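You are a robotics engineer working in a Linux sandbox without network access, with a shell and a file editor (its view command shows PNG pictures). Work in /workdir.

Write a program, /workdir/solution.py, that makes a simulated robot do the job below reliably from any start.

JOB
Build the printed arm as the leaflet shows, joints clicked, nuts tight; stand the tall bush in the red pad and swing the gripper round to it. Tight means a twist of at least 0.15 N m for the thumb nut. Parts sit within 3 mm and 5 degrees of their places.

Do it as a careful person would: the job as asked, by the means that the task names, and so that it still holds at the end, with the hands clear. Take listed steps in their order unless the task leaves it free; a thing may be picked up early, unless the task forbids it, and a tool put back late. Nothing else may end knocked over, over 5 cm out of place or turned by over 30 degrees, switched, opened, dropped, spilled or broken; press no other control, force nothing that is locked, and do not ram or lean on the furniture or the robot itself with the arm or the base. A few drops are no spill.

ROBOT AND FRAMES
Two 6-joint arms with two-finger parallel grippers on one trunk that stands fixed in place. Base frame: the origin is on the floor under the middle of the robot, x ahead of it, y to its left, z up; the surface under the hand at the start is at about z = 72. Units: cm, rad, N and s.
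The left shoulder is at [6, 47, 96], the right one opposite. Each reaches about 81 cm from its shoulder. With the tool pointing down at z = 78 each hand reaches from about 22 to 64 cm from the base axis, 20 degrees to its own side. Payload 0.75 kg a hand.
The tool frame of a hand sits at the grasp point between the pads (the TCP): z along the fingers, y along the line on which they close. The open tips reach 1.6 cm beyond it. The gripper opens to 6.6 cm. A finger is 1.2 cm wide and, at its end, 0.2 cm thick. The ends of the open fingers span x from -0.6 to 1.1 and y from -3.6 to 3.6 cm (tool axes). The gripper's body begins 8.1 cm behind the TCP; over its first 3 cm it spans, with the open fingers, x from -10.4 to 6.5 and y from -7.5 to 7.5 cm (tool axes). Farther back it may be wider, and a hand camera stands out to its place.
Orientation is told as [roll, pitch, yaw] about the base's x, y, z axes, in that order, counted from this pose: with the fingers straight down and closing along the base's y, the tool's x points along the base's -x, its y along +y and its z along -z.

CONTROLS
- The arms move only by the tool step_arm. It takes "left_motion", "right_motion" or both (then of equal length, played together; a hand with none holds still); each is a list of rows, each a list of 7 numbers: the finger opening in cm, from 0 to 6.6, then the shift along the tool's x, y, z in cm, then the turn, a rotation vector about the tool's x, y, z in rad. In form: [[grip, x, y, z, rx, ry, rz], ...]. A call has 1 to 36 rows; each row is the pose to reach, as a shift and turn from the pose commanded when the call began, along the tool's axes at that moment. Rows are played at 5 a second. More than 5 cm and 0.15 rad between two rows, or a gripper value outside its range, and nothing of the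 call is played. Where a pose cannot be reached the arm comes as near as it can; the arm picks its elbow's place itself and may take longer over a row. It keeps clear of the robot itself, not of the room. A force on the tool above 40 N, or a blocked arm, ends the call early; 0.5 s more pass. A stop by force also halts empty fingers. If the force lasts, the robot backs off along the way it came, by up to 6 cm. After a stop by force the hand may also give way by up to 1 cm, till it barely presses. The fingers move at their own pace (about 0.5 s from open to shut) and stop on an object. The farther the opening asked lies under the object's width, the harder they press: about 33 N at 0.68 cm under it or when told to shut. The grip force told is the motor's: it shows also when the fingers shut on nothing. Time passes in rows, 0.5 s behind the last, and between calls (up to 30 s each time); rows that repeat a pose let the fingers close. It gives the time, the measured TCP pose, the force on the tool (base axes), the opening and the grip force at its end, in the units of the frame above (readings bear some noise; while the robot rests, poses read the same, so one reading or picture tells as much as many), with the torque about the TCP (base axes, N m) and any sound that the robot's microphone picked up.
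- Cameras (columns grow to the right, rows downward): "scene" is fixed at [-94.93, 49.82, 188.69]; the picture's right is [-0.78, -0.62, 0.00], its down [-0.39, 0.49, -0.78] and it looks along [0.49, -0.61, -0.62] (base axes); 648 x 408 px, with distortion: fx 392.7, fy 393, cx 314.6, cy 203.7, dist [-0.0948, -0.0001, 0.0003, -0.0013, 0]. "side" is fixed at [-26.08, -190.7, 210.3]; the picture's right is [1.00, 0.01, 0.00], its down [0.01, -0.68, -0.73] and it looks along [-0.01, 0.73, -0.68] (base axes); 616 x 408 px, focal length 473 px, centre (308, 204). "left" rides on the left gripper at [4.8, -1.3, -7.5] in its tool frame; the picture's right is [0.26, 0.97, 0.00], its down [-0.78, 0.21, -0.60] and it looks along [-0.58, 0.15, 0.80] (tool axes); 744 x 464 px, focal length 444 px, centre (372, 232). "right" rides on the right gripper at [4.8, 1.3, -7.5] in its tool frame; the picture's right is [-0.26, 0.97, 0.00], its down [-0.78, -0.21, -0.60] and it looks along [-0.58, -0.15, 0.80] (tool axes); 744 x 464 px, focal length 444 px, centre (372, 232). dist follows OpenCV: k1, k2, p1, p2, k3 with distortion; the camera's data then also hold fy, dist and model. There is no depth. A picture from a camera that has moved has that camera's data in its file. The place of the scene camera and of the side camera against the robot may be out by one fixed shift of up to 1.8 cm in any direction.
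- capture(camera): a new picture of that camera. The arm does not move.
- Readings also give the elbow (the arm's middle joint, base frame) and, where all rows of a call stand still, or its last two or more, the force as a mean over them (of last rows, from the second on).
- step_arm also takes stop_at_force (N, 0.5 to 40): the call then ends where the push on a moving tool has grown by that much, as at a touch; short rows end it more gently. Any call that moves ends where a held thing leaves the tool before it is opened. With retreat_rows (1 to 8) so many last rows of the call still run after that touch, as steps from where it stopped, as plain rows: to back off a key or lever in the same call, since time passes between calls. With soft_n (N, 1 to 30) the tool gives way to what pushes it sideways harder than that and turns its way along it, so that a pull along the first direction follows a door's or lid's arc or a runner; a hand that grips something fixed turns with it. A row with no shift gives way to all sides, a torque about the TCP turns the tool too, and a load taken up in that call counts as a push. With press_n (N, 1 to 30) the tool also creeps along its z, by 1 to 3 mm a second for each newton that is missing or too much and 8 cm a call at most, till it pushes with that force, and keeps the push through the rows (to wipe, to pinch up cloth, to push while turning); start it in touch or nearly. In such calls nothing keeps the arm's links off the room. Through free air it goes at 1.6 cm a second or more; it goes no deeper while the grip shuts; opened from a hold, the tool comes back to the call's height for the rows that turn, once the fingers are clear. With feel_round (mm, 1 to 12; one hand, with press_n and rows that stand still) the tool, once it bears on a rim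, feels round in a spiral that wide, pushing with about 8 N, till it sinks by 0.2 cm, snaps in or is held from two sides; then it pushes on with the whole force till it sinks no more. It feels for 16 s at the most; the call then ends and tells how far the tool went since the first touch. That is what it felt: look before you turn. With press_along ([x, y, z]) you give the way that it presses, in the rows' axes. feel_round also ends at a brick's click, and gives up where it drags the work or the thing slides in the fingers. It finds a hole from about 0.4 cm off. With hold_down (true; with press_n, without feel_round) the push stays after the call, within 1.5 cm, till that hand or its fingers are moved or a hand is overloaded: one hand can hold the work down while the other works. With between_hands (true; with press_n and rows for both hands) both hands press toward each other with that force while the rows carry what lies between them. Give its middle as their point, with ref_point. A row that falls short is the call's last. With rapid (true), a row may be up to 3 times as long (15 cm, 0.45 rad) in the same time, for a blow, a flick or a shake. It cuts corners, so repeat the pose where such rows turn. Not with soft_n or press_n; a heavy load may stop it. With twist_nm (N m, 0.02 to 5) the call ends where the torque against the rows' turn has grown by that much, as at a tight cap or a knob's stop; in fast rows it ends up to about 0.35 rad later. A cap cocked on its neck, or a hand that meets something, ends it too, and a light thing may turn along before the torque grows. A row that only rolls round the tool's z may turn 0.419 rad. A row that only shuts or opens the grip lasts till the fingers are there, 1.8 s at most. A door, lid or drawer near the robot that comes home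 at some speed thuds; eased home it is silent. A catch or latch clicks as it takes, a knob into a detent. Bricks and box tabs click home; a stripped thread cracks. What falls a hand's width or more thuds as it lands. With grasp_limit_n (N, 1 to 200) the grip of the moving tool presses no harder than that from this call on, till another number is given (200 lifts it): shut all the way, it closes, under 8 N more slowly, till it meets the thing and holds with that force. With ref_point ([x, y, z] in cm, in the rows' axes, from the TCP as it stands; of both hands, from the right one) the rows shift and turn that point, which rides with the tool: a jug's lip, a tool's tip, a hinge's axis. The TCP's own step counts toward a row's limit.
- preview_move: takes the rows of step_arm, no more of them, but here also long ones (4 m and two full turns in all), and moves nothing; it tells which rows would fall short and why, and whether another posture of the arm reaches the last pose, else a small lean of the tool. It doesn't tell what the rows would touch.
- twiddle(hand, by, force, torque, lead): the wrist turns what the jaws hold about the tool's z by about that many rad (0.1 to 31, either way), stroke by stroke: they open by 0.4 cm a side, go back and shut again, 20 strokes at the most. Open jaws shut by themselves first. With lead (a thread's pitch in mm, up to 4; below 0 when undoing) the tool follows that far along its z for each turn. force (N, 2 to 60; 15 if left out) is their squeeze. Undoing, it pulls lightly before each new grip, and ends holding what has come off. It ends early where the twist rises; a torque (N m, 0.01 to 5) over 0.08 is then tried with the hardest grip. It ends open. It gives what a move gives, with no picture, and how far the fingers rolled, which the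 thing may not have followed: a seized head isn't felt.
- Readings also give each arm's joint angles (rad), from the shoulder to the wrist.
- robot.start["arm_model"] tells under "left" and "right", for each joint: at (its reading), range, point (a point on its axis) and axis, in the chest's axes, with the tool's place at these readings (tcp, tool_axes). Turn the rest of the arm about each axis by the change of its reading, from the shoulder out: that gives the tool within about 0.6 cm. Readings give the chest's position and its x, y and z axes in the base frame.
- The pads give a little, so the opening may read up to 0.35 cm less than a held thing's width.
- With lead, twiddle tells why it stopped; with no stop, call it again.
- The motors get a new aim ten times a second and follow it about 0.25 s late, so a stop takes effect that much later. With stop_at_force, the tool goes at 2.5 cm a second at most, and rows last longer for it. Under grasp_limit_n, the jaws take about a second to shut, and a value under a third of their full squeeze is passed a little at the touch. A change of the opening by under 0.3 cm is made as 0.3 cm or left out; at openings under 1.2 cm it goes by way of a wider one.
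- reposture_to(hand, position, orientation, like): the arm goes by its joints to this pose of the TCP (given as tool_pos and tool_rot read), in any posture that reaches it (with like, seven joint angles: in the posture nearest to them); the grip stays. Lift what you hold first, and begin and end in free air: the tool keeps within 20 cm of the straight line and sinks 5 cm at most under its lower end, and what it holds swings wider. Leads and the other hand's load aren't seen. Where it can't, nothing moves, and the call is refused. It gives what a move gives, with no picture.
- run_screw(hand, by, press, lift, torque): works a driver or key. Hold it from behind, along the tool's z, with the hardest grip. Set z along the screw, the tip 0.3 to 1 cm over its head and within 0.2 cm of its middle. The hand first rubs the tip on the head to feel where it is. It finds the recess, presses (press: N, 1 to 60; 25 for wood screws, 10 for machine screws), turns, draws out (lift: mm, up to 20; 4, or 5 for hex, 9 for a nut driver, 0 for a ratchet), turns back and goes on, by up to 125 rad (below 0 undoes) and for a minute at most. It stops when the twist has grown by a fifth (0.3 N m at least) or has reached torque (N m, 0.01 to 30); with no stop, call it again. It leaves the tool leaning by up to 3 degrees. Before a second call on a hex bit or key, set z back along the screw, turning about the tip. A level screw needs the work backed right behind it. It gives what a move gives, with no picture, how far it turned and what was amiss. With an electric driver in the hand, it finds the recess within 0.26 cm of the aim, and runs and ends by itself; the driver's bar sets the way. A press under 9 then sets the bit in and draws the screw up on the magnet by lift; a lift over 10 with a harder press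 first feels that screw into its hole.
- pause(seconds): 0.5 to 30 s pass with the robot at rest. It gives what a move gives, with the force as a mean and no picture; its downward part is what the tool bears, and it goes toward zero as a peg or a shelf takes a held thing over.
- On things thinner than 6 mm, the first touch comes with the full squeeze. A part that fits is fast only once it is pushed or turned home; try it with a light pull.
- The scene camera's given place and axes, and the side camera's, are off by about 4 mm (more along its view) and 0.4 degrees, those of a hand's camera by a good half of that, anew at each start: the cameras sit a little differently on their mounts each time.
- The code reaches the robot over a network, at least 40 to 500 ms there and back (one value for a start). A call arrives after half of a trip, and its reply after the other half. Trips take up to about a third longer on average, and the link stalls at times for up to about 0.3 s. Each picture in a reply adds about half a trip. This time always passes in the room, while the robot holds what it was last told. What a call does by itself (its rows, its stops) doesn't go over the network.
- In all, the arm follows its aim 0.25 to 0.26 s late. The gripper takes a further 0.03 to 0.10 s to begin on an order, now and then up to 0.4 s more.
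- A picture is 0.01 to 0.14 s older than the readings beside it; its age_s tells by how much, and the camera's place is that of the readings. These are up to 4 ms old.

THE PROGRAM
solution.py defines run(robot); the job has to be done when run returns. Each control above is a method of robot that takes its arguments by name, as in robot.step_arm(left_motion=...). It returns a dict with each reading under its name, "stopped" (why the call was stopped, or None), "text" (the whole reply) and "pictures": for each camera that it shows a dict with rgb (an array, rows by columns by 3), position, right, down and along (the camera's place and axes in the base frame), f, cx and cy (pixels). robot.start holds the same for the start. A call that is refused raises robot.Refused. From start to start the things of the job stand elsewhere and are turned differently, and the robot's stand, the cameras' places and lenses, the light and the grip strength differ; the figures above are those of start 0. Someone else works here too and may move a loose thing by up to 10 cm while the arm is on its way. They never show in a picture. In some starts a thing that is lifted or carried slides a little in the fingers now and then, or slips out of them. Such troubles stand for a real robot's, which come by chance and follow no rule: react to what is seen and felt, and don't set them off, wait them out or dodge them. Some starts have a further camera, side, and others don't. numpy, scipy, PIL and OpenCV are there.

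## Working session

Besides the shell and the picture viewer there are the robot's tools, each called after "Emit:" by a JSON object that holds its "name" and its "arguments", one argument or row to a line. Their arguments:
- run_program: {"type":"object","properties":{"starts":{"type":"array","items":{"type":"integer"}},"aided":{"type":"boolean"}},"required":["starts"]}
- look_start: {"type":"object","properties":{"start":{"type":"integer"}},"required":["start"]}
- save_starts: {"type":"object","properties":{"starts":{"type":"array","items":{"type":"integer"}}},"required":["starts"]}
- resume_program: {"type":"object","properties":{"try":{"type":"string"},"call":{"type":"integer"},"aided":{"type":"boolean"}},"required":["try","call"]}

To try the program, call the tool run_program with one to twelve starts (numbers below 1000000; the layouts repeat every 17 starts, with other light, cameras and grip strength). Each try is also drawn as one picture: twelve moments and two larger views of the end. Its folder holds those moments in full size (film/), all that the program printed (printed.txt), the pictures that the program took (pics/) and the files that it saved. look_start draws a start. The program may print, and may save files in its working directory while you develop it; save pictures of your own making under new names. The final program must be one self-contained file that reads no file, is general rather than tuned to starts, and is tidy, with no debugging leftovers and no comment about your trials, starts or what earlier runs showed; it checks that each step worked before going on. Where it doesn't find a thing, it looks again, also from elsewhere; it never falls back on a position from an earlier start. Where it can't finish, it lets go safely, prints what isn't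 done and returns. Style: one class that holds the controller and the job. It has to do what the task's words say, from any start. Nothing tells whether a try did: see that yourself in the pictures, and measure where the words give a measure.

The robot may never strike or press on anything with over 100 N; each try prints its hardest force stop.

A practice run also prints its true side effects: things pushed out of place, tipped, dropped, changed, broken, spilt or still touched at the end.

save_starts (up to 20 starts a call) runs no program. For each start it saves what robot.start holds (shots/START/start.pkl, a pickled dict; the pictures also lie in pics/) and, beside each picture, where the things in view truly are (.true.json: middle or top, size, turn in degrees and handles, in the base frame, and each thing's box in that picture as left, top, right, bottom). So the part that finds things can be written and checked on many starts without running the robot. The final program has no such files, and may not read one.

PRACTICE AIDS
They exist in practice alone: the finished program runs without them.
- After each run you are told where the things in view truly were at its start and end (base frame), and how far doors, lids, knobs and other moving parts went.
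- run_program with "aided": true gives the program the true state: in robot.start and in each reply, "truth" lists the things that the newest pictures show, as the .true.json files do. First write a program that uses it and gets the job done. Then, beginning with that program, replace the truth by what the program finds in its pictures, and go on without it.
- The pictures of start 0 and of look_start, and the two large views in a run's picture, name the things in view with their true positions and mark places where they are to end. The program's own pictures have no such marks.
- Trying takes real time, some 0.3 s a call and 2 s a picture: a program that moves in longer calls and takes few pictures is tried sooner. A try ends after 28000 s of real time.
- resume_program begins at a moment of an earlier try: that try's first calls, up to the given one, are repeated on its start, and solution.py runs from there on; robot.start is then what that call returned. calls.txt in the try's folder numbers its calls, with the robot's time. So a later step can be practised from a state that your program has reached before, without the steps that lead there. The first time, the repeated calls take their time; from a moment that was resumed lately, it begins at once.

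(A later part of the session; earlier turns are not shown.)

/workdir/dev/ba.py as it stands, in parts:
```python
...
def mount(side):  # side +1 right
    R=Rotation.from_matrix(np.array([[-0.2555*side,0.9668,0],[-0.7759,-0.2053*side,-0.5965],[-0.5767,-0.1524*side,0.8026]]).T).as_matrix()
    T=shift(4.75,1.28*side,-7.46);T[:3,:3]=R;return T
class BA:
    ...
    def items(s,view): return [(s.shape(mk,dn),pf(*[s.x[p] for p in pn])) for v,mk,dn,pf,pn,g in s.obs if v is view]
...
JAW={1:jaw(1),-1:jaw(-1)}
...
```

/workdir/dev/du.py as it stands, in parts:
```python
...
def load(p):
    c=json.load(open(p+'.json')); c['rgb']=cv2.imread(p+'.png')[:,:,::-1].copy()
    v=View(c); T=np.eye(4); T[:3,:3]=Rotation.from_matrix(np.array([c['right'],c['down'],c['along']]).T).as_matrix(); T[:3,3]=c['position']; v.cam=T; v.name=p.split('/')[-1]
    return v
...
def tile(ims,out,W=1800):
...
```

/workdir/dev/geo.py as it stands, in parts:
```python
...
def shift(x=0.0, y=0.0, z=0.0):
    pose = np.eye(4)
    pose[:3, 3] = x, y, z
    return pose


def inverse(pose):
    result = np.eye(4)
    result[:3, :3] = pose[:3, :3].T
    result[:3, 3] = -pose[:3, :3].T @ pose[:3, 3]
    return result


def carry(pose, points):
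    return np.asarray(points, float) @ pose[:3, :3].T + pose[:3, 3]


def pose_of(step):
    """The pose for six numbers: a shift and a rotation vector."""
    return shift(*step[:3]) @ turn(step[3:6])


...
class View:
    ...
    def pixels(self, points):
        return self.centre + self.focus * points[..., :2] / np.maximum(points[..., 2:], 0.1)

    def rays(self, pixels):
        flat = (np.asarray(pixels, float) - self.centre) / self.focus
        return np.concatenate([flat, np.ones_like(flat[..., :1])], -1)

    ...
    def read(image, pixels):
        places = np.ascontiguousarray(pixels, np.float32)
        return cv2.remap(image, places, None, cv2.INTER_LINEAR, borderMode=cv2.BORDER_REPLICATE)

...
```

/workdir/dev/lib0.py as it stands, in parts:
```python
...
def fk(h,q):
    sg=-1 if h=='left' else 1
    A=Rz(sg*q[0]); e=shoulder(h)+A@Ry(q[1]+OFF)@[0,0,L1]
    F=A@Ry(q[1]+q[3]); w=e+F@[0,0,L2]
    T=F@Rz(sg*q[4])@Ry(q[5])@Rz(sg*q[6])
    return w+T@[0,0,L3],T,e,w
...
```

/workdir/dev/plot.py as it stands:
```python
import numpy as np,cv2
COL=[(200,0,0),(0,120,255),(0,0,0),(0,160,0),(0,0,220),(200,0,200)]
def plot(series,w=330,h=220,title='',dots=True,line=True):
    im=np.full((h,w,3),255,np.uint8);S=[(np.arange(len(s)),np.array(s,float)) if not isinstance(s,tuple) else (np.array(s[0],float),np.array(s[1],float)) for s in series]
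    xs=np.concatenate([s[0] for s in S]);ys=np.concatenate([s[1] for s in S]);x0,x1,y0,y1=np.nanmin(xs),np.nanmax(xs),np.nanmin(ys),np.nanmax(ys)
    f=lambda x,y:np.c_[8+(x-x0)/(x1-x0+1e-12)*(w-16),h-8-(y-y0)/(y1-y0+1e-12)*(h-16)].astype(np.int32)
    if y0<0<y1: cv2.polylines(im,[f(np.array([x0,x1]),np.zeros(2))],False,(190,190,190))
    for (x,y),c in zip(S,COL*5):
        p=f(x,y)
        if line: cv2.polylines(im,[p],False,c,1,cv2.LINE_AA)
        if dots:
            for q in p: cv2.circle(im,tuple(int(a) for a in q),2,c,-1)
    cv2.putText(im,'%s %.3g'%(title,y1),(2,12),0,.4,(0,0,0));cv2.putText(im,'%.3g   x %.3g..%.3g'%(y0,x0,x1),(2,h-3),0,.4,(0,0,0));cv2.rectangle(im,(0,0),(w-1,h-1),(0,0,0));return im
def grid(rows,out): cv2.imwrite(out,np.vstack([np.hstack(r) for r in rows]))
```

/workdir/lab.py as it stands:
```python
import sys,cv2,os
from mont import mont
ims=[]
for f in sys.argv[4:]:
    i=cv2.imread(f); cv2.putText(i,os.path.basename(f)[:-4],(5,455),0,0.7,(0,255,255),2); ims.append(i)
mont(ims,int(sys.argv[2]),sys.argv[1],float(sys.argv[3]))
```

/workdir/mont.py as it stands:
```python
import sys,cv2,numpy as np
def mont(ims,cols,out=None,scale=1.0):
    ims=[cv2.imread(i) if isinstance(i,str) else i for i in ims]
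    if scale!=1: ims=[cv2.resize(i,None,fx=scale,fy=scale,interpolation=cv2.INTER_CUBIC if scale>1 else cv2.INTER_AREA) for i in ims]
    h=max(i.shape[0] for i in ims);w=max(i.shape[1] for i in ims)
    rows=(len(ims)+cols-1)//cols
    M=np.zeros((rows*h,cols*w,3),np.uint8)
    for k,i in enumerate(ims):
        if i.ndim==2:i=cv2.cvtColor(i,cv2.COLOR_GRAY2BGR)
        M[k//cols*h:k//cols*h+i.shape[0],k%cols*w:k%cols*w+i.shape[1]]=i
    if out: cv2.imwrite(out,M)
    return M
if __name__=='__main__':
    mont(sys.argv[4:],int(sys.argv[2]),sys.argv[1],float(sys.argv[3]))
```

```bash
cd /workdir/dev && cat > t10.py <<'E'
from lib0 import *
from plot import *
np.set_printoptions(linewidth=200,suppress=True,precision=4)
I=[0,1,3,4,5,6]
def jac(h,q):
    p,R,_,_=fk(h,q);J=[]
    for j in I:
        d=q.copy();d[j]+=1e-6;p2,R2,_,_=fk(h,d);J.append(np.r_[(p2-p)/100,Rot.from_matrix(R2@R.T).as_rotvec()]/1e-6)
    return np.array(J).T
Rr=[]
for run in ('007_start0','007_start20'):
    L=pickle.load(open(f'/workdir/runs/{run}/fr.pkl','rb'))
    for h,ph in (('left',0),('right',0),('left',1)):
        D=[l for l in L[140*ph:140*ph+140] if l[0]==h]
        qc=np.array([l[2] for l in D]);qm=np.array([l[4] for l in D]);qj=np.array([l[3] for l in D])
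        tau=np.array([jac(h,l[4]).T@np.r_[l[6],l[7]] for l in D]);e=(qc-qm)[:,I]
        print(run,h,'ik-joint mean',(qm-qj).mean(0)[I],'sd',(qm-qj).std(0)[I])
        fit=np.array([np.polyfit(e[:,j],tau[:,j],1) for j in range(6)]);print('  K',-fit[:,0],'e0',-fit[:,1]/fit[:,0])
        Rr.append([plot([(e[:,j],tau[:,j])],line=False,title=f'{h} {j}') for j in range(6)])
grid(Rr,'/workdir/v/a.png')
E
python t10.py
```

```text
007_start0 left ik-joint mean [-0.0001 -0.0014  0.002   0.0017 -0.0009 -0.0009] sd [0.0007 0.0006 0.0011 0.0021 0.0014 0.0023]
  K [ 82.2374  92.8799 321.2966  -1.1992 -26.1233   4.6779] e0 [-0.0004 -0.0006  0.0006  0.007  -0.0031  0.0041]
007_start0 right ik-joint mean [ 0.0001 -0.0007  0.0016 -0.0004  0.0012  0.0014] sd [0.0008 0.0008 0.0007 0.0017 0.0012 0.001 ]
  K [-21.6889 244.1575 106.7107  27.2278 -19.6922   7.0677] e0 [-0.0042  0.0025  0.0055 -0.002   0.0179  0.0008]
007_start0 left ik-joint mean [ 0.0001 -0.0017  0.0023 -0.0001 -0.0015  0.0008] sd [0.0007 0.0007 0.001  0.001  0.0012 0.0013]
  K [ 47.2567  41.5674 348.3972  14.0938  73.9282   4.9523] e0 [-0.0015  0.0088 -0.0016 -0.0087 -0.0015  0.0039]
007_start20 left ik-joint mean [-0.0001 -0.0014  0.0018  0.0016 -0.0012 -0.0005] sd [0.0007 0.0008 0.001  0.0025 0.0013 0.0027]
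  K [ 87.7455  74.6697 292.0157  -0.6757 -25.1421   5.1902] e0 [-0.      0.0041 -0.0039  0.0342  0.0027  0.0034]
007_start20 right ik-joint mean [-0.     -0.0009  0.0017 -0.0004  0.0012  0.0013] sd [0.0009 0.0009 0.0007 0.0016 0.0012 0.0009]
  K [-19.5644 211.8546  94.9678  27.6755 -33.287    7.0994] e0 [0.0012 0.001  0.0046 0.003  0.0073 0.009 ]
007_start20 left ik-joint mean [ 0.     -0.0021  0.0025  0.0001 -0.0015  0.0006] sd [0.0006 0.0007 0.0011 0.0011 0.0011 0.0012]
  K [ 29.9882  24.4312 256.474   12.5386  -7.1803   3.8665] e0 [ 0.0011  0.0294 -0.0044 -0.0116 -0.0004  0.0028]
```

View /workdir/v/a.png

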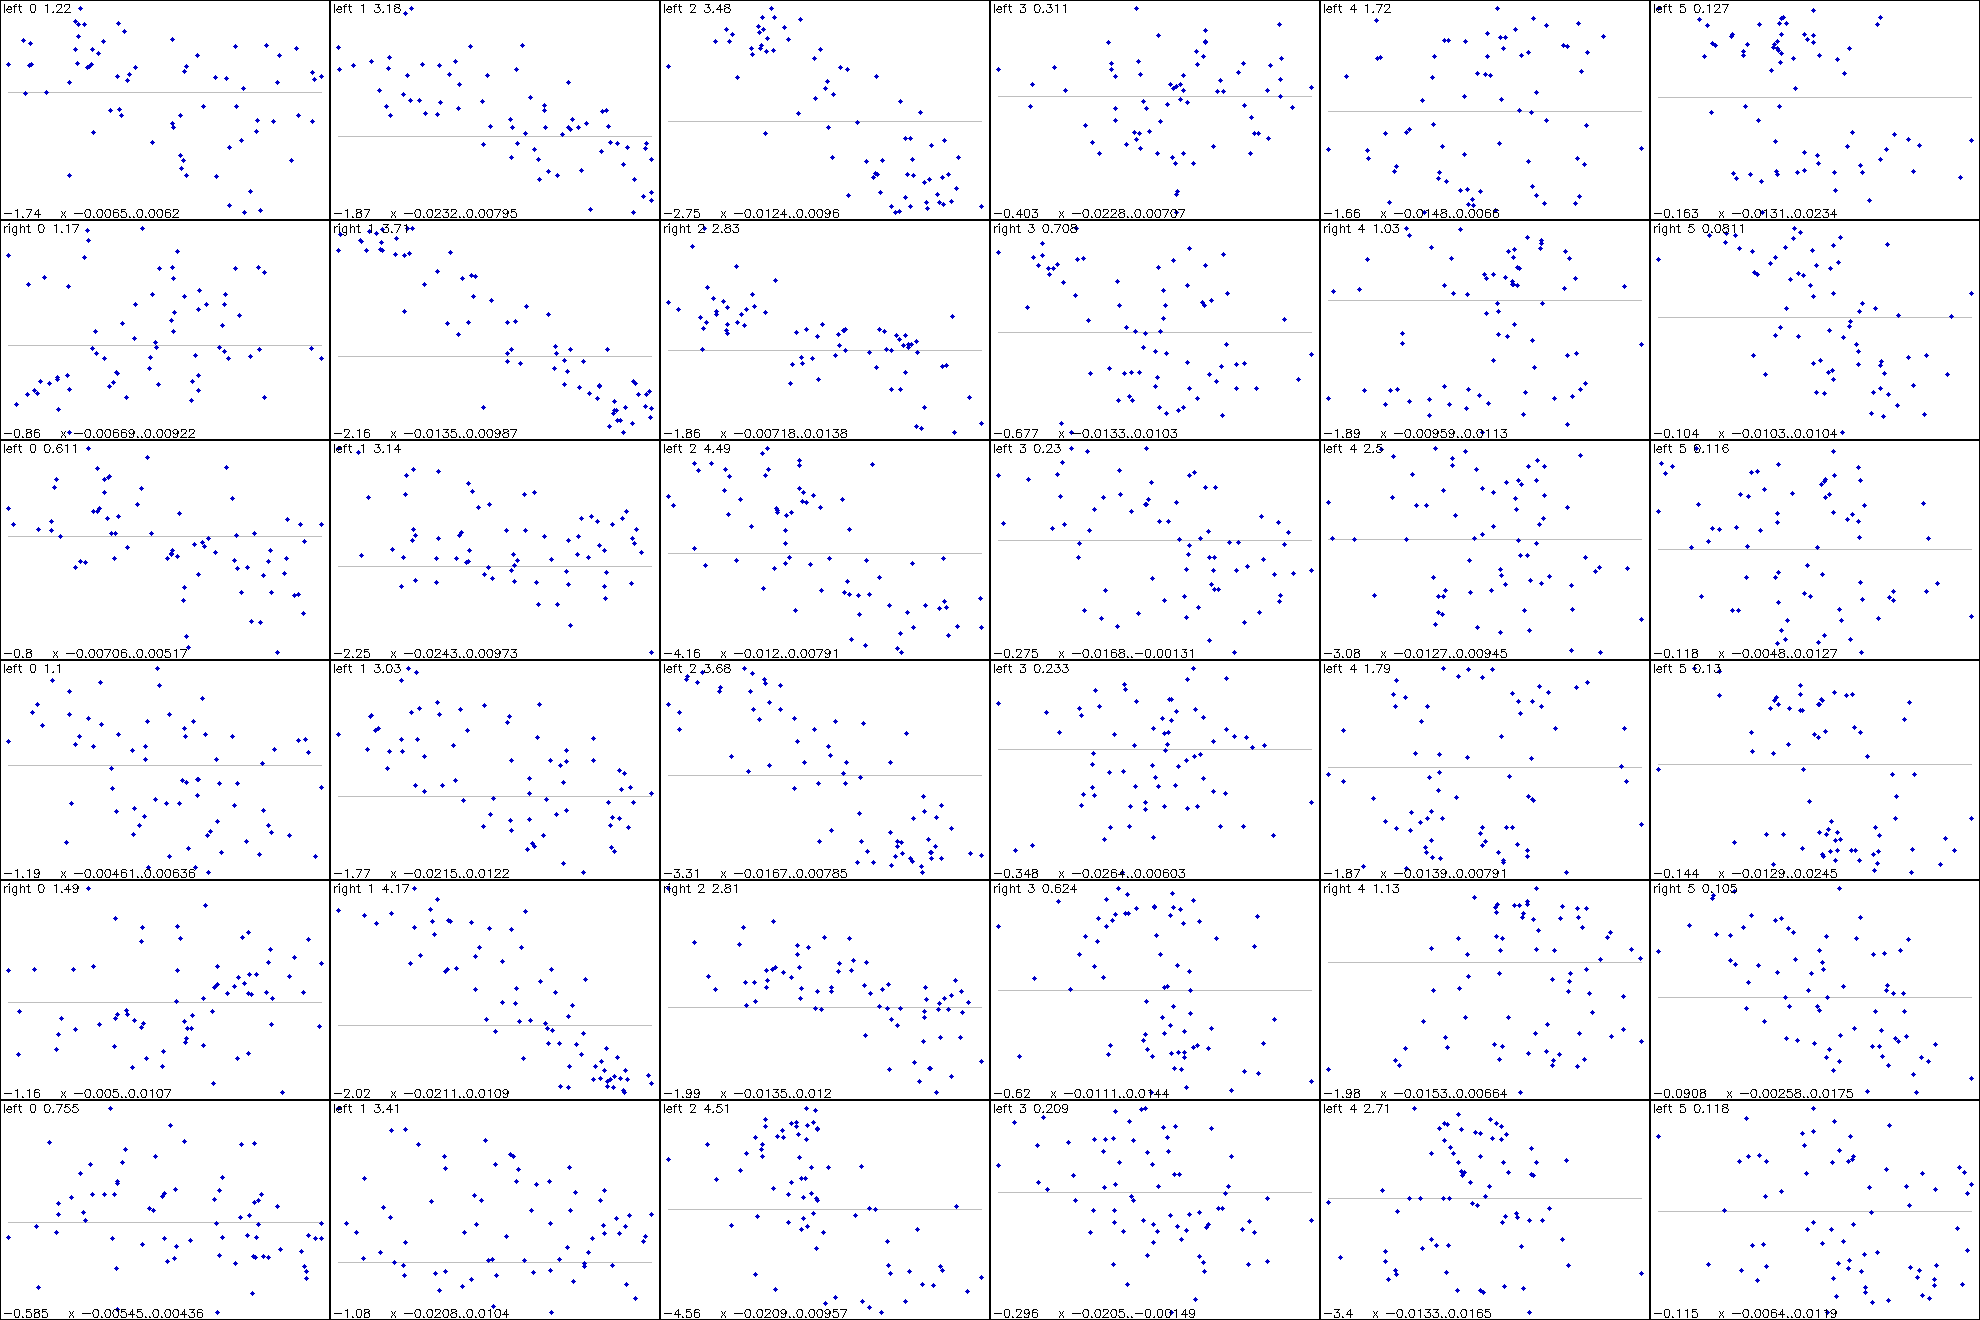

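```bash
cd /workdir/dev && cat > t11.py <<'E'
from ba import *
import glob
fs=sorted(glob.glob('../runs/006_start1/pics/0*_right.png'))[1:];fl=sorted(glob.glob('../runs/006_start1/pics/0*_left.png'))[1:]
G=[6.6,0,6.6,6.6,2,6.6,6.6,0,4,6.6]
def cub(x0,x1,y0,y1,z0,z1): return [(x,y,z) for x in(x0,x1) for y in(y0,y1) for z in(z0,z1)]
exec(open('hand_try.py').read())
ims=[]
for k in (0,2,3,5,6,8):
    v=load(fs[k][:-4]);l=load(fl[k][:-4]);T=inverse(v.cam)@l.cam@inverse(mount(-1))
    T=pose_of(CORR[k>5])@T@pose_of(TC)
    im=np.clip(255*(v.rgb[:,:,::-1]/255.)**0.55,0,255).astype(np.uint8).copy();S=1.3;im=cv2.resize(im,None,fx=S,fy=S)
    hs=[(c,T@shift(0,s*G[k]/2)) for s in(1,-1) for c in JAW[s].corners]+[(np.array(c,float),T) for c in HULLS]
    for j,(c,P) in enumerate(hs):
        h=cv2.convexHull((v.pixels(carry(P,c))*S).astype(np.int32));cv2.polylines(im,[h],True,[(0,255,255),(255,0,255),(0,0,255),(255,128,0),(0,255,0)][0 if j<4 else 1+j%4],1,cv2.LINE_AA)
    ims.append(im)
tile(ims,'../v/a.png',2000)
E
cat > hand_try.py <<'E'
CORR=[[0,0,0,0,0,0]]*2;TC=[0,0,0,0,0,0]
HULLS=[cub(-2.5,2.5,-7.5,7.5,-10.5,-8.1),cub(3.5,6.5,-2.8,.3,-10.5,-7.),cub(-10.4,-2,-2.5,2.5,-14,-8.1),cub(-2.5,2.5,-2.5,2.5,-20,-10.5)]
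E
python t11.py
```

```text
(no output)
```

View /workdir/v/a.png

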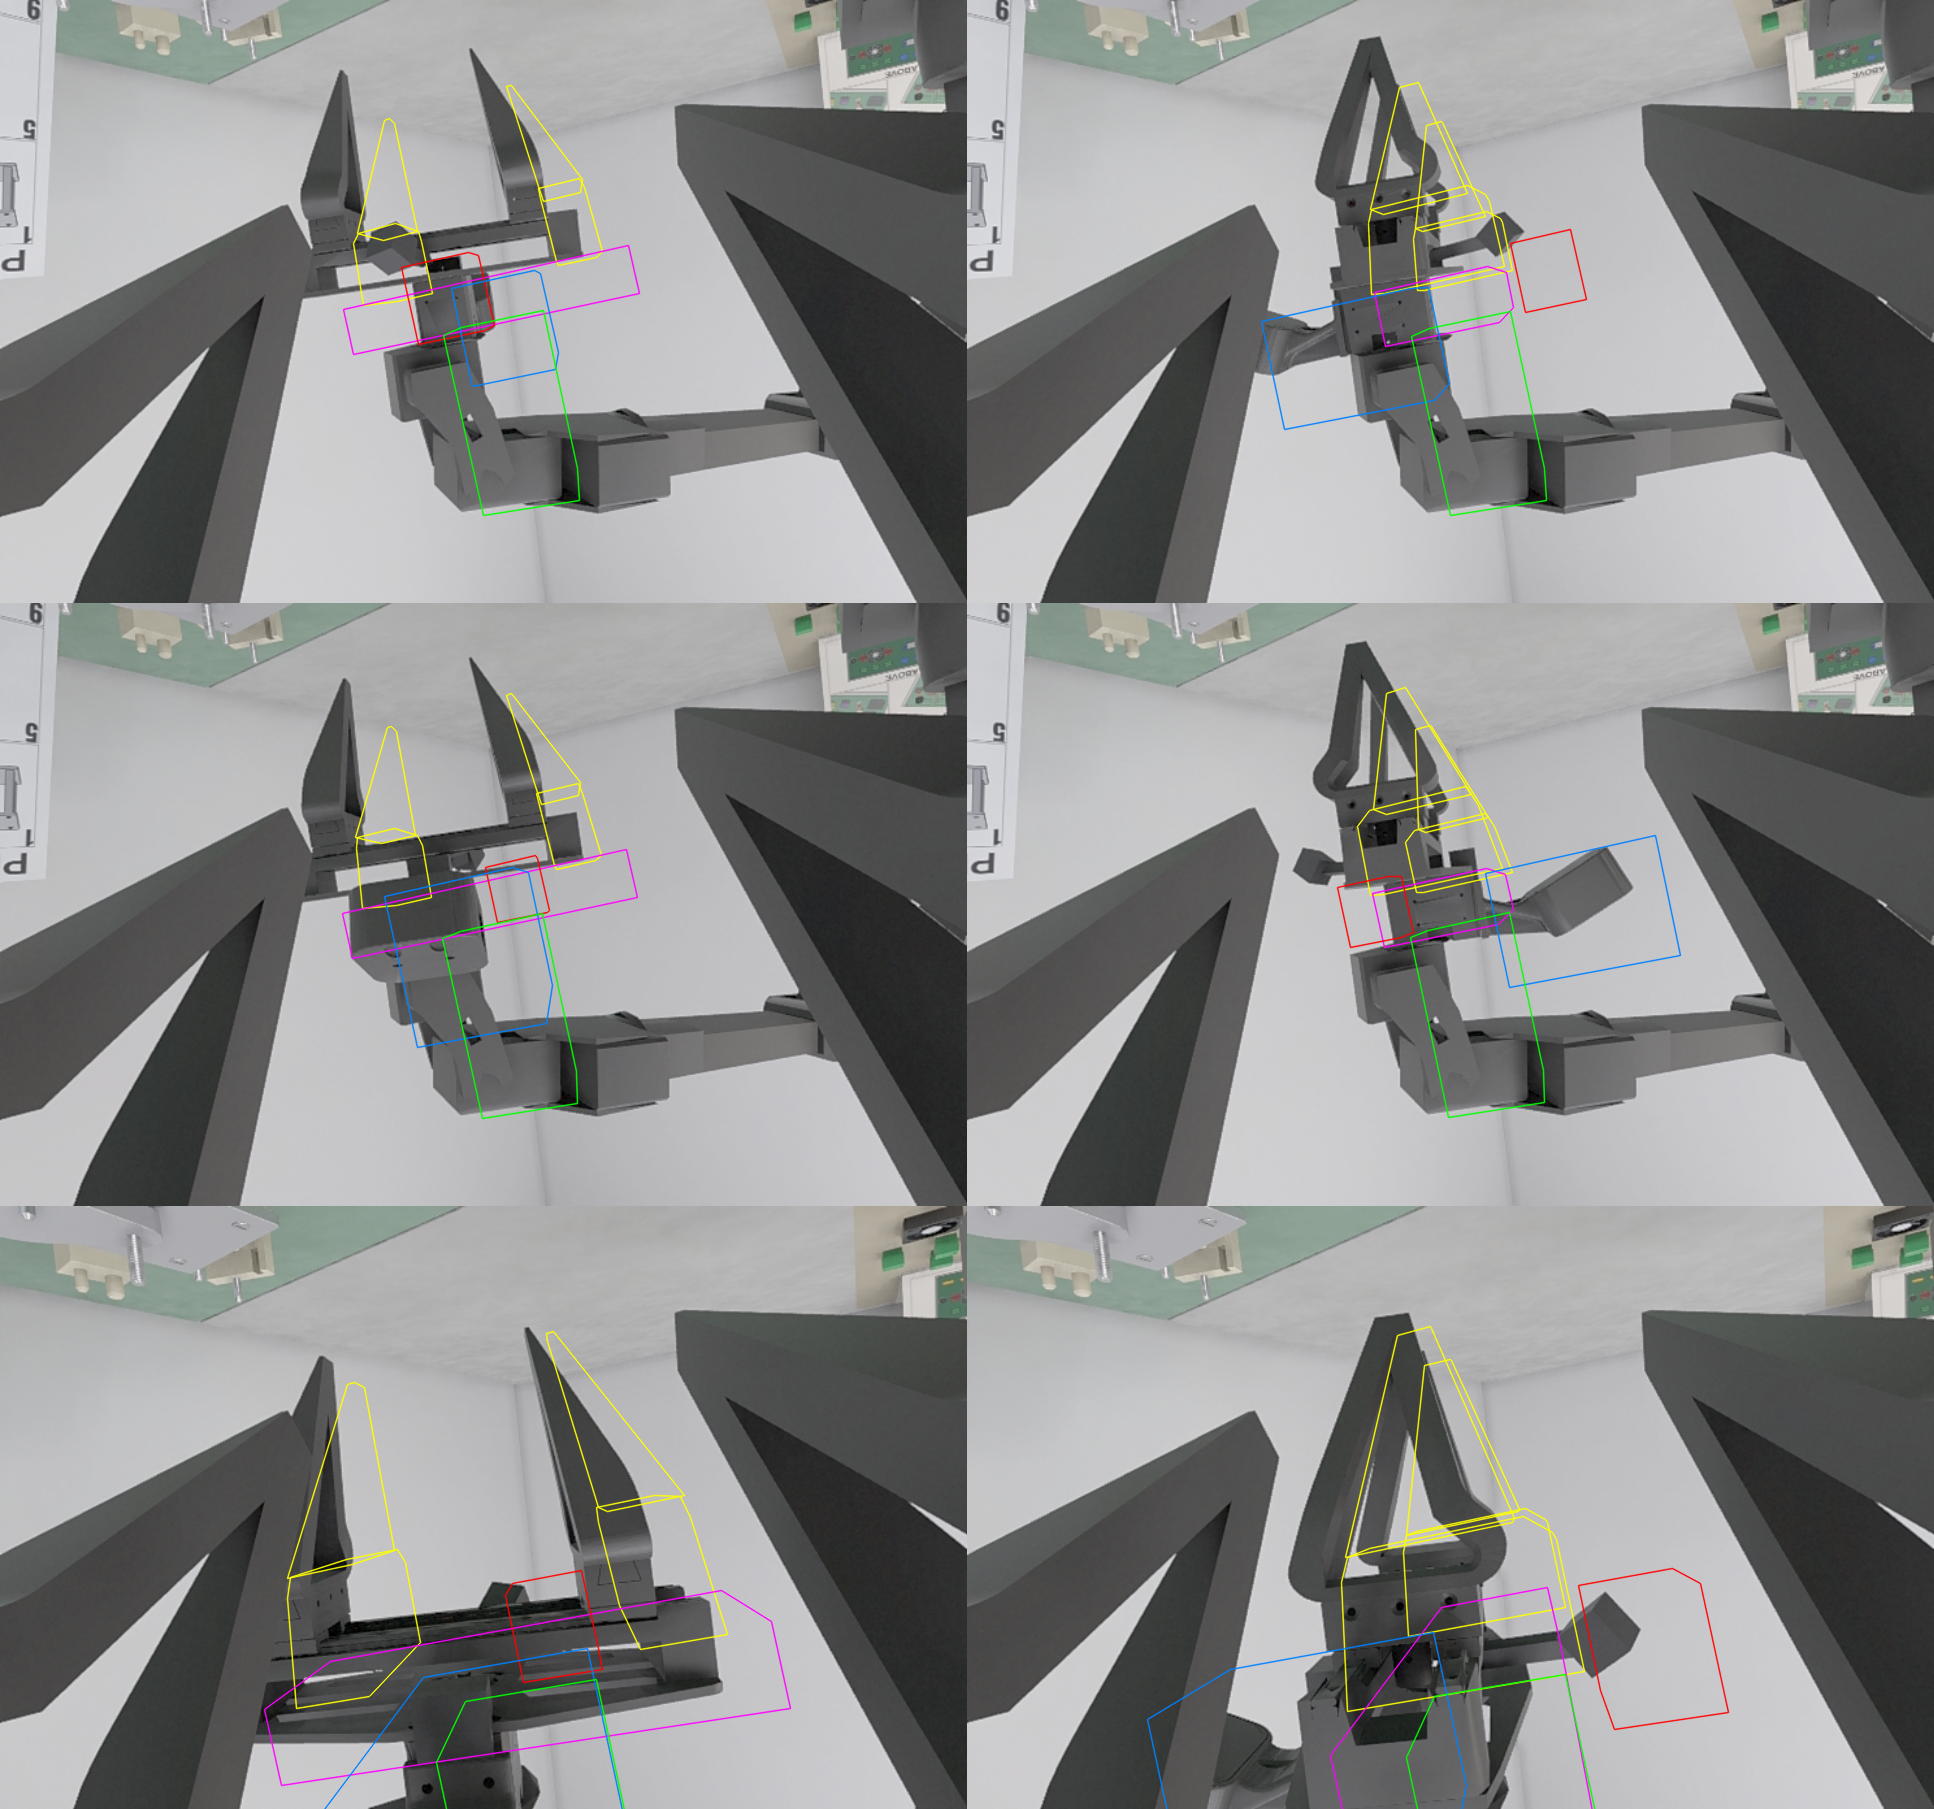

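```bash
cd /workdir/dev && cat > hand_try.py <<'E'
CORR=[[-.5,.6,0,.087,-.055,0],[-.1,.8,0,.068,-.03,0]];TC=[0,0,0,0,0,0]
def cubeat(M,h,z0,z1): return carry(M,cub(-h,h,-h,h,z0,z1))
HULLS=[cub(-2.4,2.6,-7.5,7.5,-11.2,-8.1),cubeat(mount(-1),.85,-1.8,0),[(x,y,z) for x,z in((-8.6,-8.1),(-10.4,-10.4),(-5,-14.4),(-2,-13.5),(-2,-12),(-4.8,-10.7)) for y in(-2.6,2.6)],cub(-2.8,2.8,-2.6,2.6,-22,-11)]
E
sed -i 's/for k in (0,2,3,5,6,8)/for k in (0,2,5,8)/' t11.py; python t11.py
```

```text
(no output)
```

View /workdir/v/a.png

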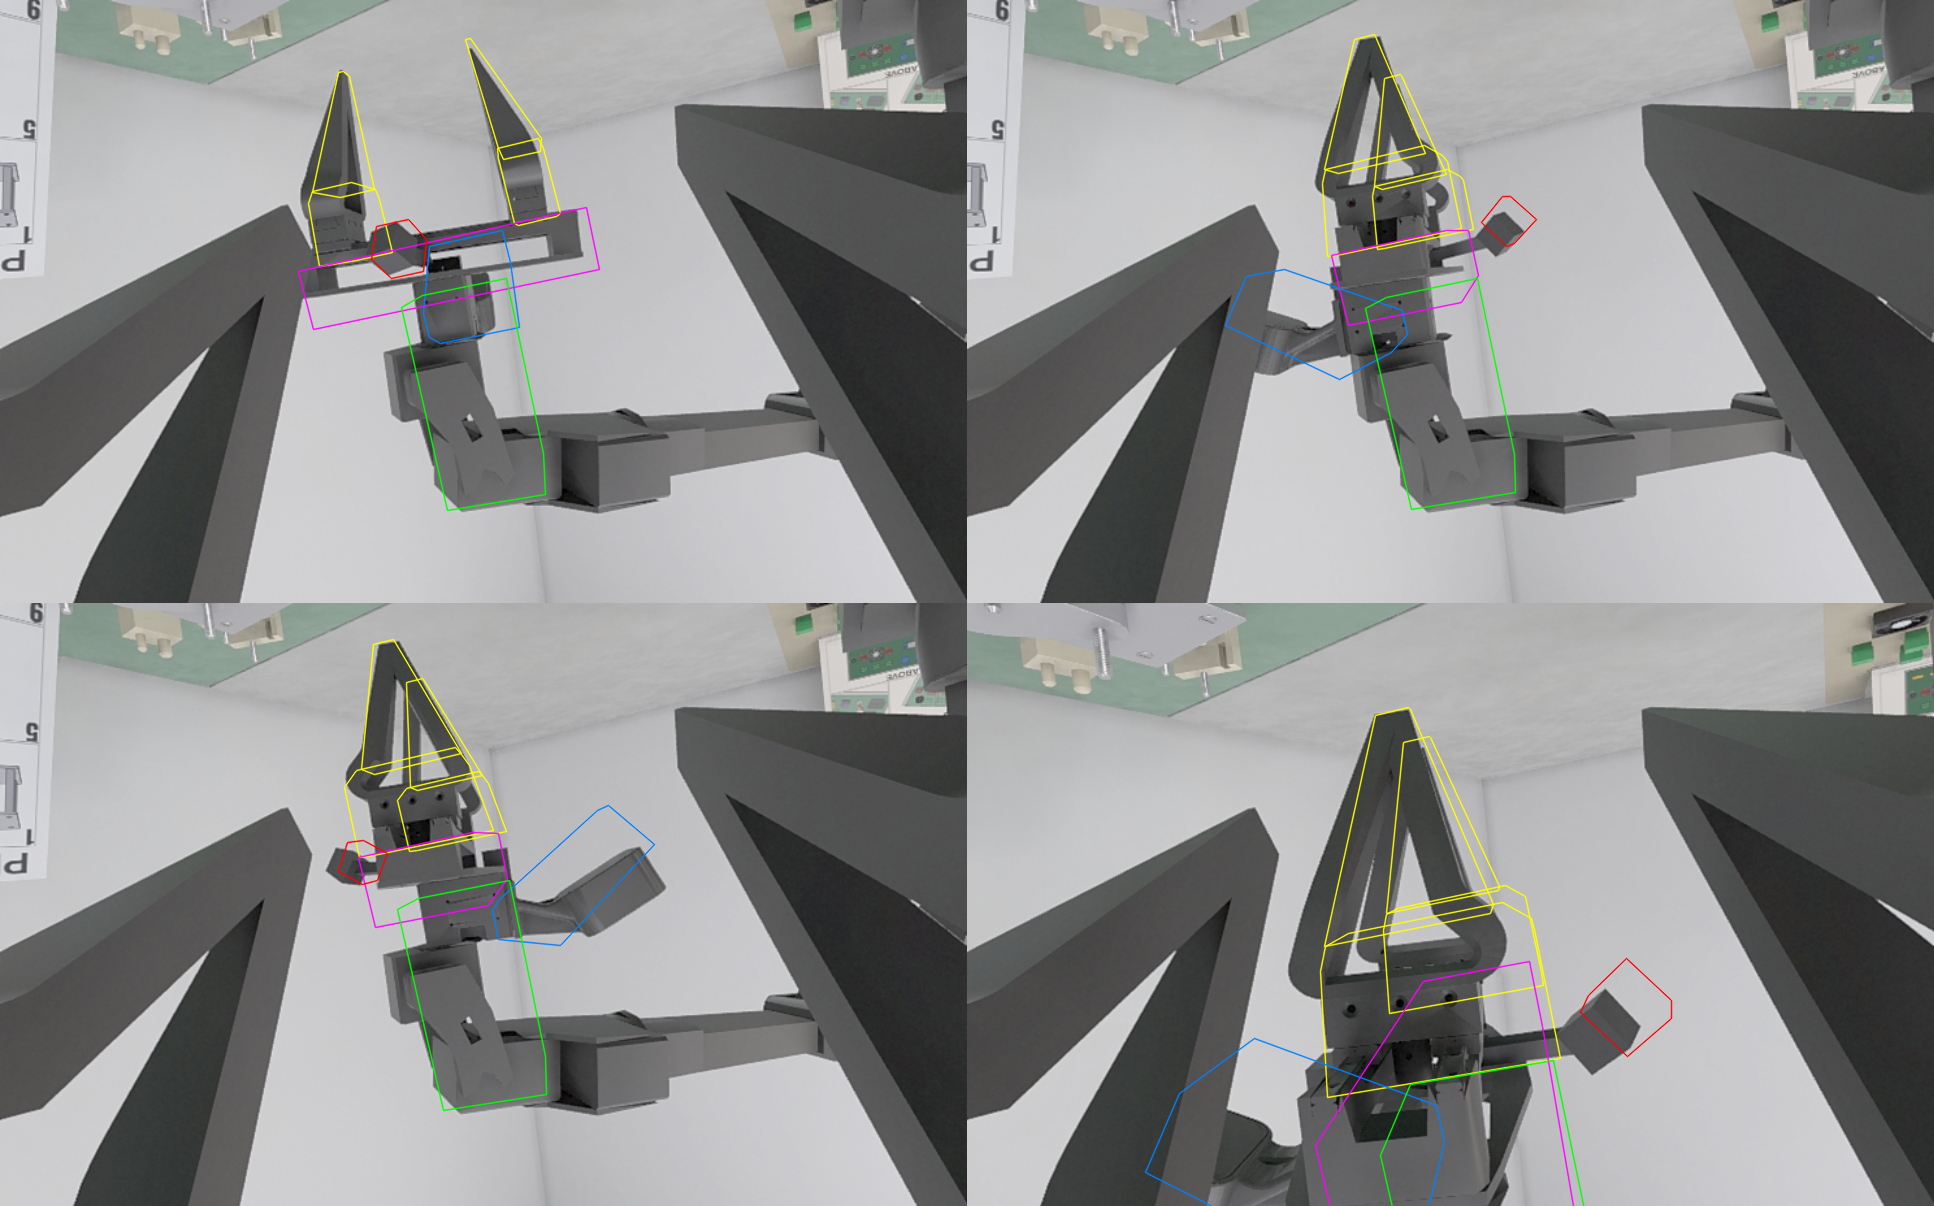

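```bash
cd /workdir && python - <<'E'
import pickle,json,glob,numpy as np
for s in range(17):
    d=pickle.load(open(f'shots/{s}/start.pkl','rb'));p=d['pictures']
    T={}
    for f in glob.glob(f'shots/{s}/pics/*.true.json'):
        for t in json.load(open(f))['things']: T[t['name']]=t
    lf=T.get('arm leaflet',{})
    print(s,d['chest position'],[(k[0],round(v['f'],1),v['cx'],v['cy'],'dist' in v) for k,v in p.items() if k in('left','right')],T['arm foot']['foot_top_z'],lf.get('centre'),lf.get('yaw'),lf.get('size'),[np.median(p[h]['rgb'][:120].reshape(-1,3),0).astype(int).tolist() for h in('left','right')],set(T)-{'arm foot','gear motor','motor clamp','tall bush','arm column','shoulder bracket','upper arm','forearm','elbow cap','gripper body','gripper finger','thumb nut','waist hub','arm leaflet'})
print({k:v for k,v in p['left'].items() if k!='rgb'})
E
python lab.py v/a.png 5 0.52 shots/{1,3,5,7,9,11,13,14,15,16}/pics/000_{left,right}.png
```

```text
0 [0.0, -0.0, 96.01] [('r', 444.2, 372.0, 232.0, False), ('l', 444.2, 372.0, 232.0, False)] [72.0, 74.5] None None None [[101, 133, 115], [118, 155, 131]] set()
1 [-0.0, 0.01, 96.01] [('r', 444.2, 372.0, 232.0, False), ('l', 444.2, 372.0, 232.0, False)] [72.0, 74.5] None None None [[80, 105, 94], [84, 106, 93]] set()
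2 [0.0, -0.0, 95.99] [('r', 444.2, 372.0, 232.0, False), ('l', 444.2, 372.0, 232.0, False)] [72.0, 74.5] None None None [[134, 143, 139], [99, 128, 107]] set()
3 [-0.0, -0.01, 96.01] [('r', 444.2, 372.0, 232.0, False), ('l', 444.2, 372.0, 232.0, False)] [72.0, 74.5] None None None [[146, 178, 146], [110, 135, 108]] set()
4 [0.01, 0.0, 96.01] [('r', 444.2, 372.0, 232.0, False), ('l', 444.2, 372.0, 232.0, False)] [72.0, 74.5] None None None [[114, 140, 108], [90, 110, 83]] set()
5 [0.01, -0.01, 95.99] [('r', 444.2, 372.0, 232.0, False), ('l', 444.2, 372.0, 232.0, False)] [72.0, 74.5] None None None [[144, 193, 170], [127, 162, 141]] set()
6 [-0.0, 0.01, 96.0] [('r', 444.2, 372.0, 232.0, False), ('l', 444.2, 372.0, 232.0, False)] [72.0, 74.5] None None None [[123, 150, 126], [112, 141, 121]] set()
7 [0.01, -0.0, 96.01] [('r', 444.2, 372.0, 232.0, False), ('l', 444.2, 372.0, 232.0, False)] [72.0, 74.5] None None None [[122, 153, 131], [110, 131, 112]] set()
8 [0.01, -0.0, 95.99] [('r', 444.2, 372.0, 232.0, False), ('l', 444.2, 372.0, 232.0, False)] [72.0, 74.5] None None None [[125, 151, 124], [111, 129, 102]] set()
9 [-0.01, 0.0, 96.02] [('r', 444.2, 372.0, 232.0, False), ('l', 444.2, 372.0, 232.0, False)] [72.0, 74.5] None None None [[108, 140, 125], [125, 164, 147]] set()
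10 [-0.0, 0.01, 95.99] [('r', 444.2, 372.0, 232.0, False), ('l', 444.2, 372.0, 232.0, False)] [72.0, 74.5] None None None [[110, 143, 120], [115, 147, 125]] set()
11 [-0.0, -0.01, 96.01] [('r', 444.2, 372.0, 232.0, False), ('l', 444.2, 372.0, 232.0, False)] [72.0, 74.5] None None None [[107, 131, 108], [126, 152, 125]] set()
12 [0.01, -0.01, 96.02] [('r', 444.2, 372.0, 232.0, False), ('l', 444.2, 372.0, 232.0, False)] [72.0, 74.5] None None None [[106, 132, 113], [120, 153, 133]] set()
13 [-0.01, -0.01, 96.01] [('r', 444.2, 372.0, 232.0, False), ('l', 444.2, 372.0, 232.0, False)] [72.0, 74.5] None None None [[126, 158, 129], [117, 149, 123]] set()
14 [0.01, 0.0, 95.99] [('r', 444.2, 372.0, 232.0, False), ('l', 444.2, 372.0, 232.0, False)] [72.0, 74.5] None None None [[127, 159, 135], [107, 137, 116]] set()
15 [0.0, -0.01, 96.0] [('r', 444.2, 372.0, 232.0, False), ('l', 444.2, 372.0, 232.0, False)] [72.0, 74.5] None None None [[147, 188, 163], [136, 173, 151]] set()
16 [-0.0, -0.01, 95.99] [('r', 444.2, 372.0, 232.0, False), ('l', 444.2, 372.0, 232.0, False)] [72.0, 74.5] None None None [[109, 135, 109], [94, 124, 104]] set()
{'position': array([ 27.72,  12.74, 110.31]), 'right': array([-0.2513,  0.9678,  0.0141]), 'down': array([0.7824, 0.1946, 0.5917]), 'along': array([ 0.5699,  0.1598, -0.8061]), 'f': 444.2, 'cx': 372.0, 'cy': 232.0, 'age_s': 0.097}
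```

View /workdir/v/a.png

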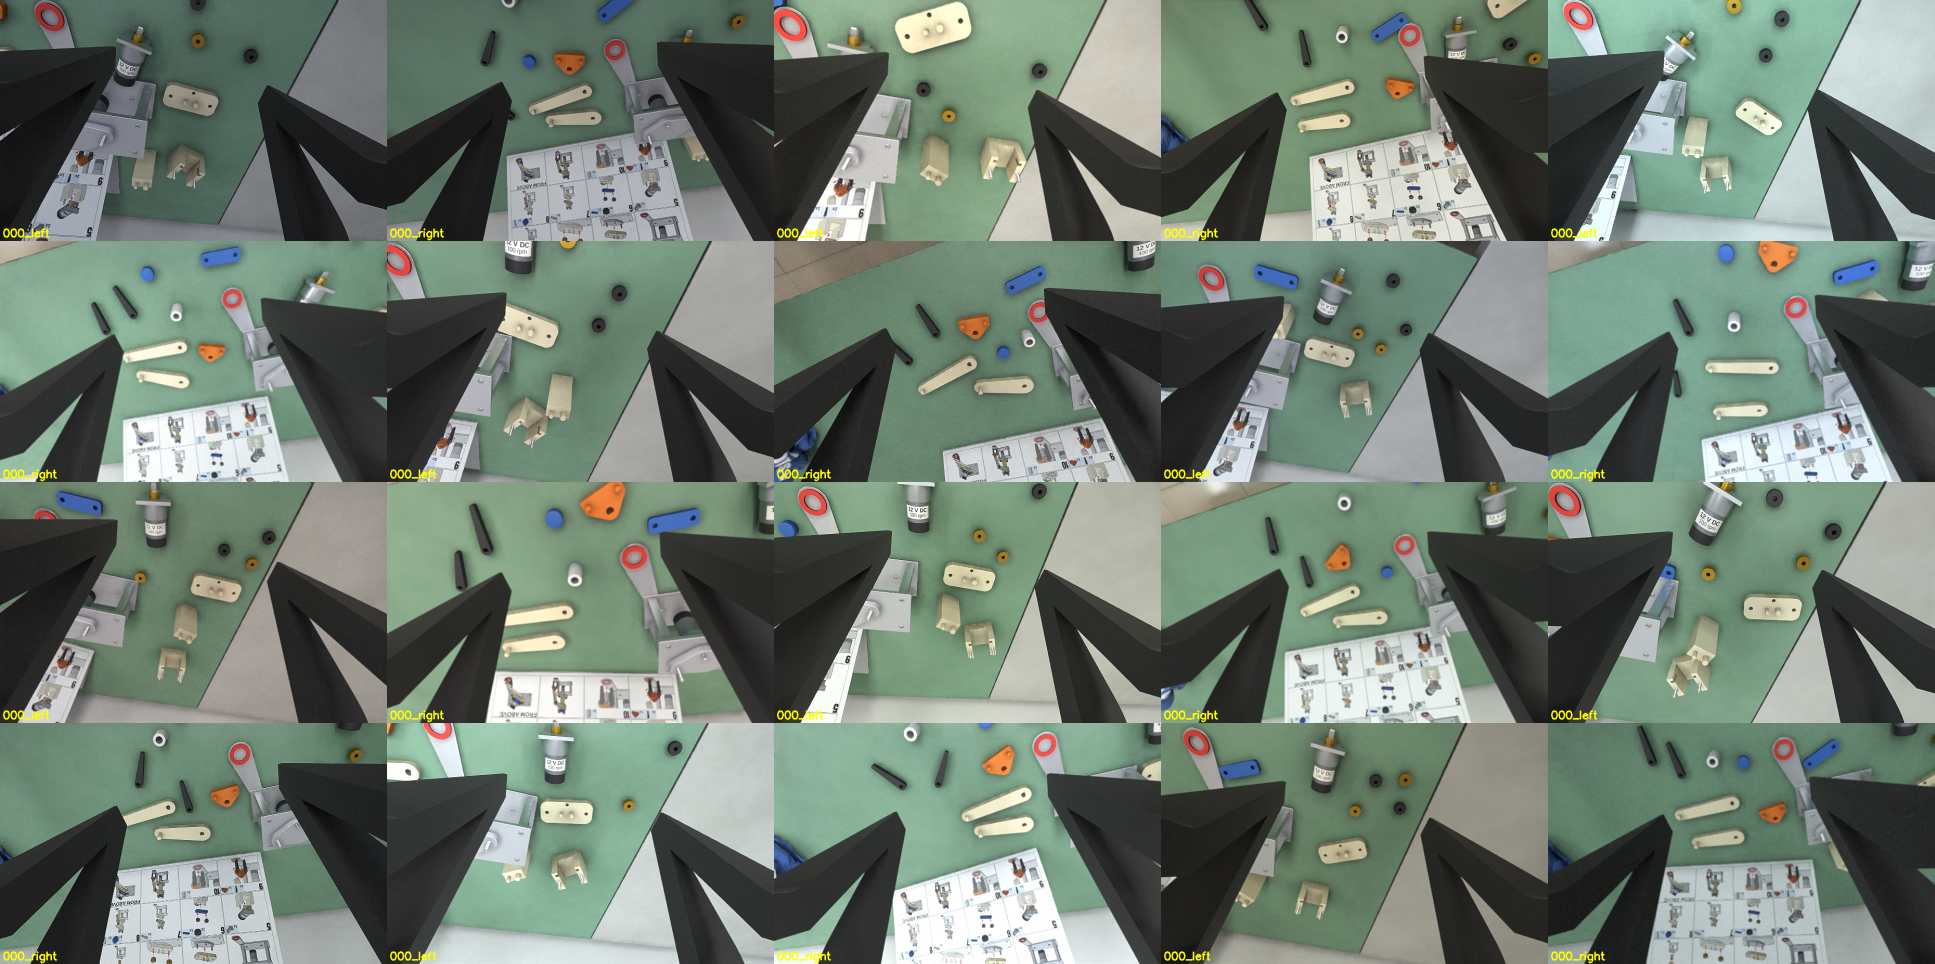

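```bash
cd /workdir && python lab.py v/a.png 3 1.0 shots/{0,3,5,7,9,14}/pics/000_scene.png; cd dev; python - <<'E'
from du import *
for s in range(17):
    v=load(f'../shots/{s}/pics/000_left');g=v.smooth;m=(g[...,1]>1.1*g[...,0])&(g[...,1]>1.04*g[...,2])&(g[...,1]>50)
    P=[]
    for r in range(5,400,10):
        c=np.flatnonzero(m[r])
        if len(c) and c[-1]<735 and g[r,c[-1]+8].min()>70:
            d=v.cam[:3,:3]@v.rays([c[-1],r]);P.append(v.cam[:3,3]+d*(72-v.cam[2,3])/d[2])
    P=np.array(P)
    if len(P)>4: k=np.polyfit(P[:,0],P[:,1],1);print(s,'y at x=40,70:',np.polyval(k,[40,70]).round(1),end='; ')
E
```

```text
0 y at x=40,70: [34.3 31.9]; 1 y at x=40,70: [33.1 34.1]; 2 y at x=40,70: [31.4 29.9]; 3 y at x=40,70: [25.6 26.1]; 4 y at x=40,70: [35.7 36.5]; 5 y at x=40,70: [33.1 33.6]; 6 y at x=40,70: [33.6 33. ]; 7 y at x=40,70: [34.2 34.7]; 8 y at x=40,70: [35.7 38.4]; 9 y at x=40,70: [33.1 30.9]; 10 y at x=40,70: [31.6 30.9]; 11 y at x=40,70: [34.4 34.1]; 12 y at x=40,70: [34.6 34.2]; 13 y at x=40,70: [31.2 33.6]; 14 y at x=40,70: [29.2 29.4]; 15 y at x=40,70: [31.2 30.5]; 16 y at x=40,70: [31.1 31.9]; 
```

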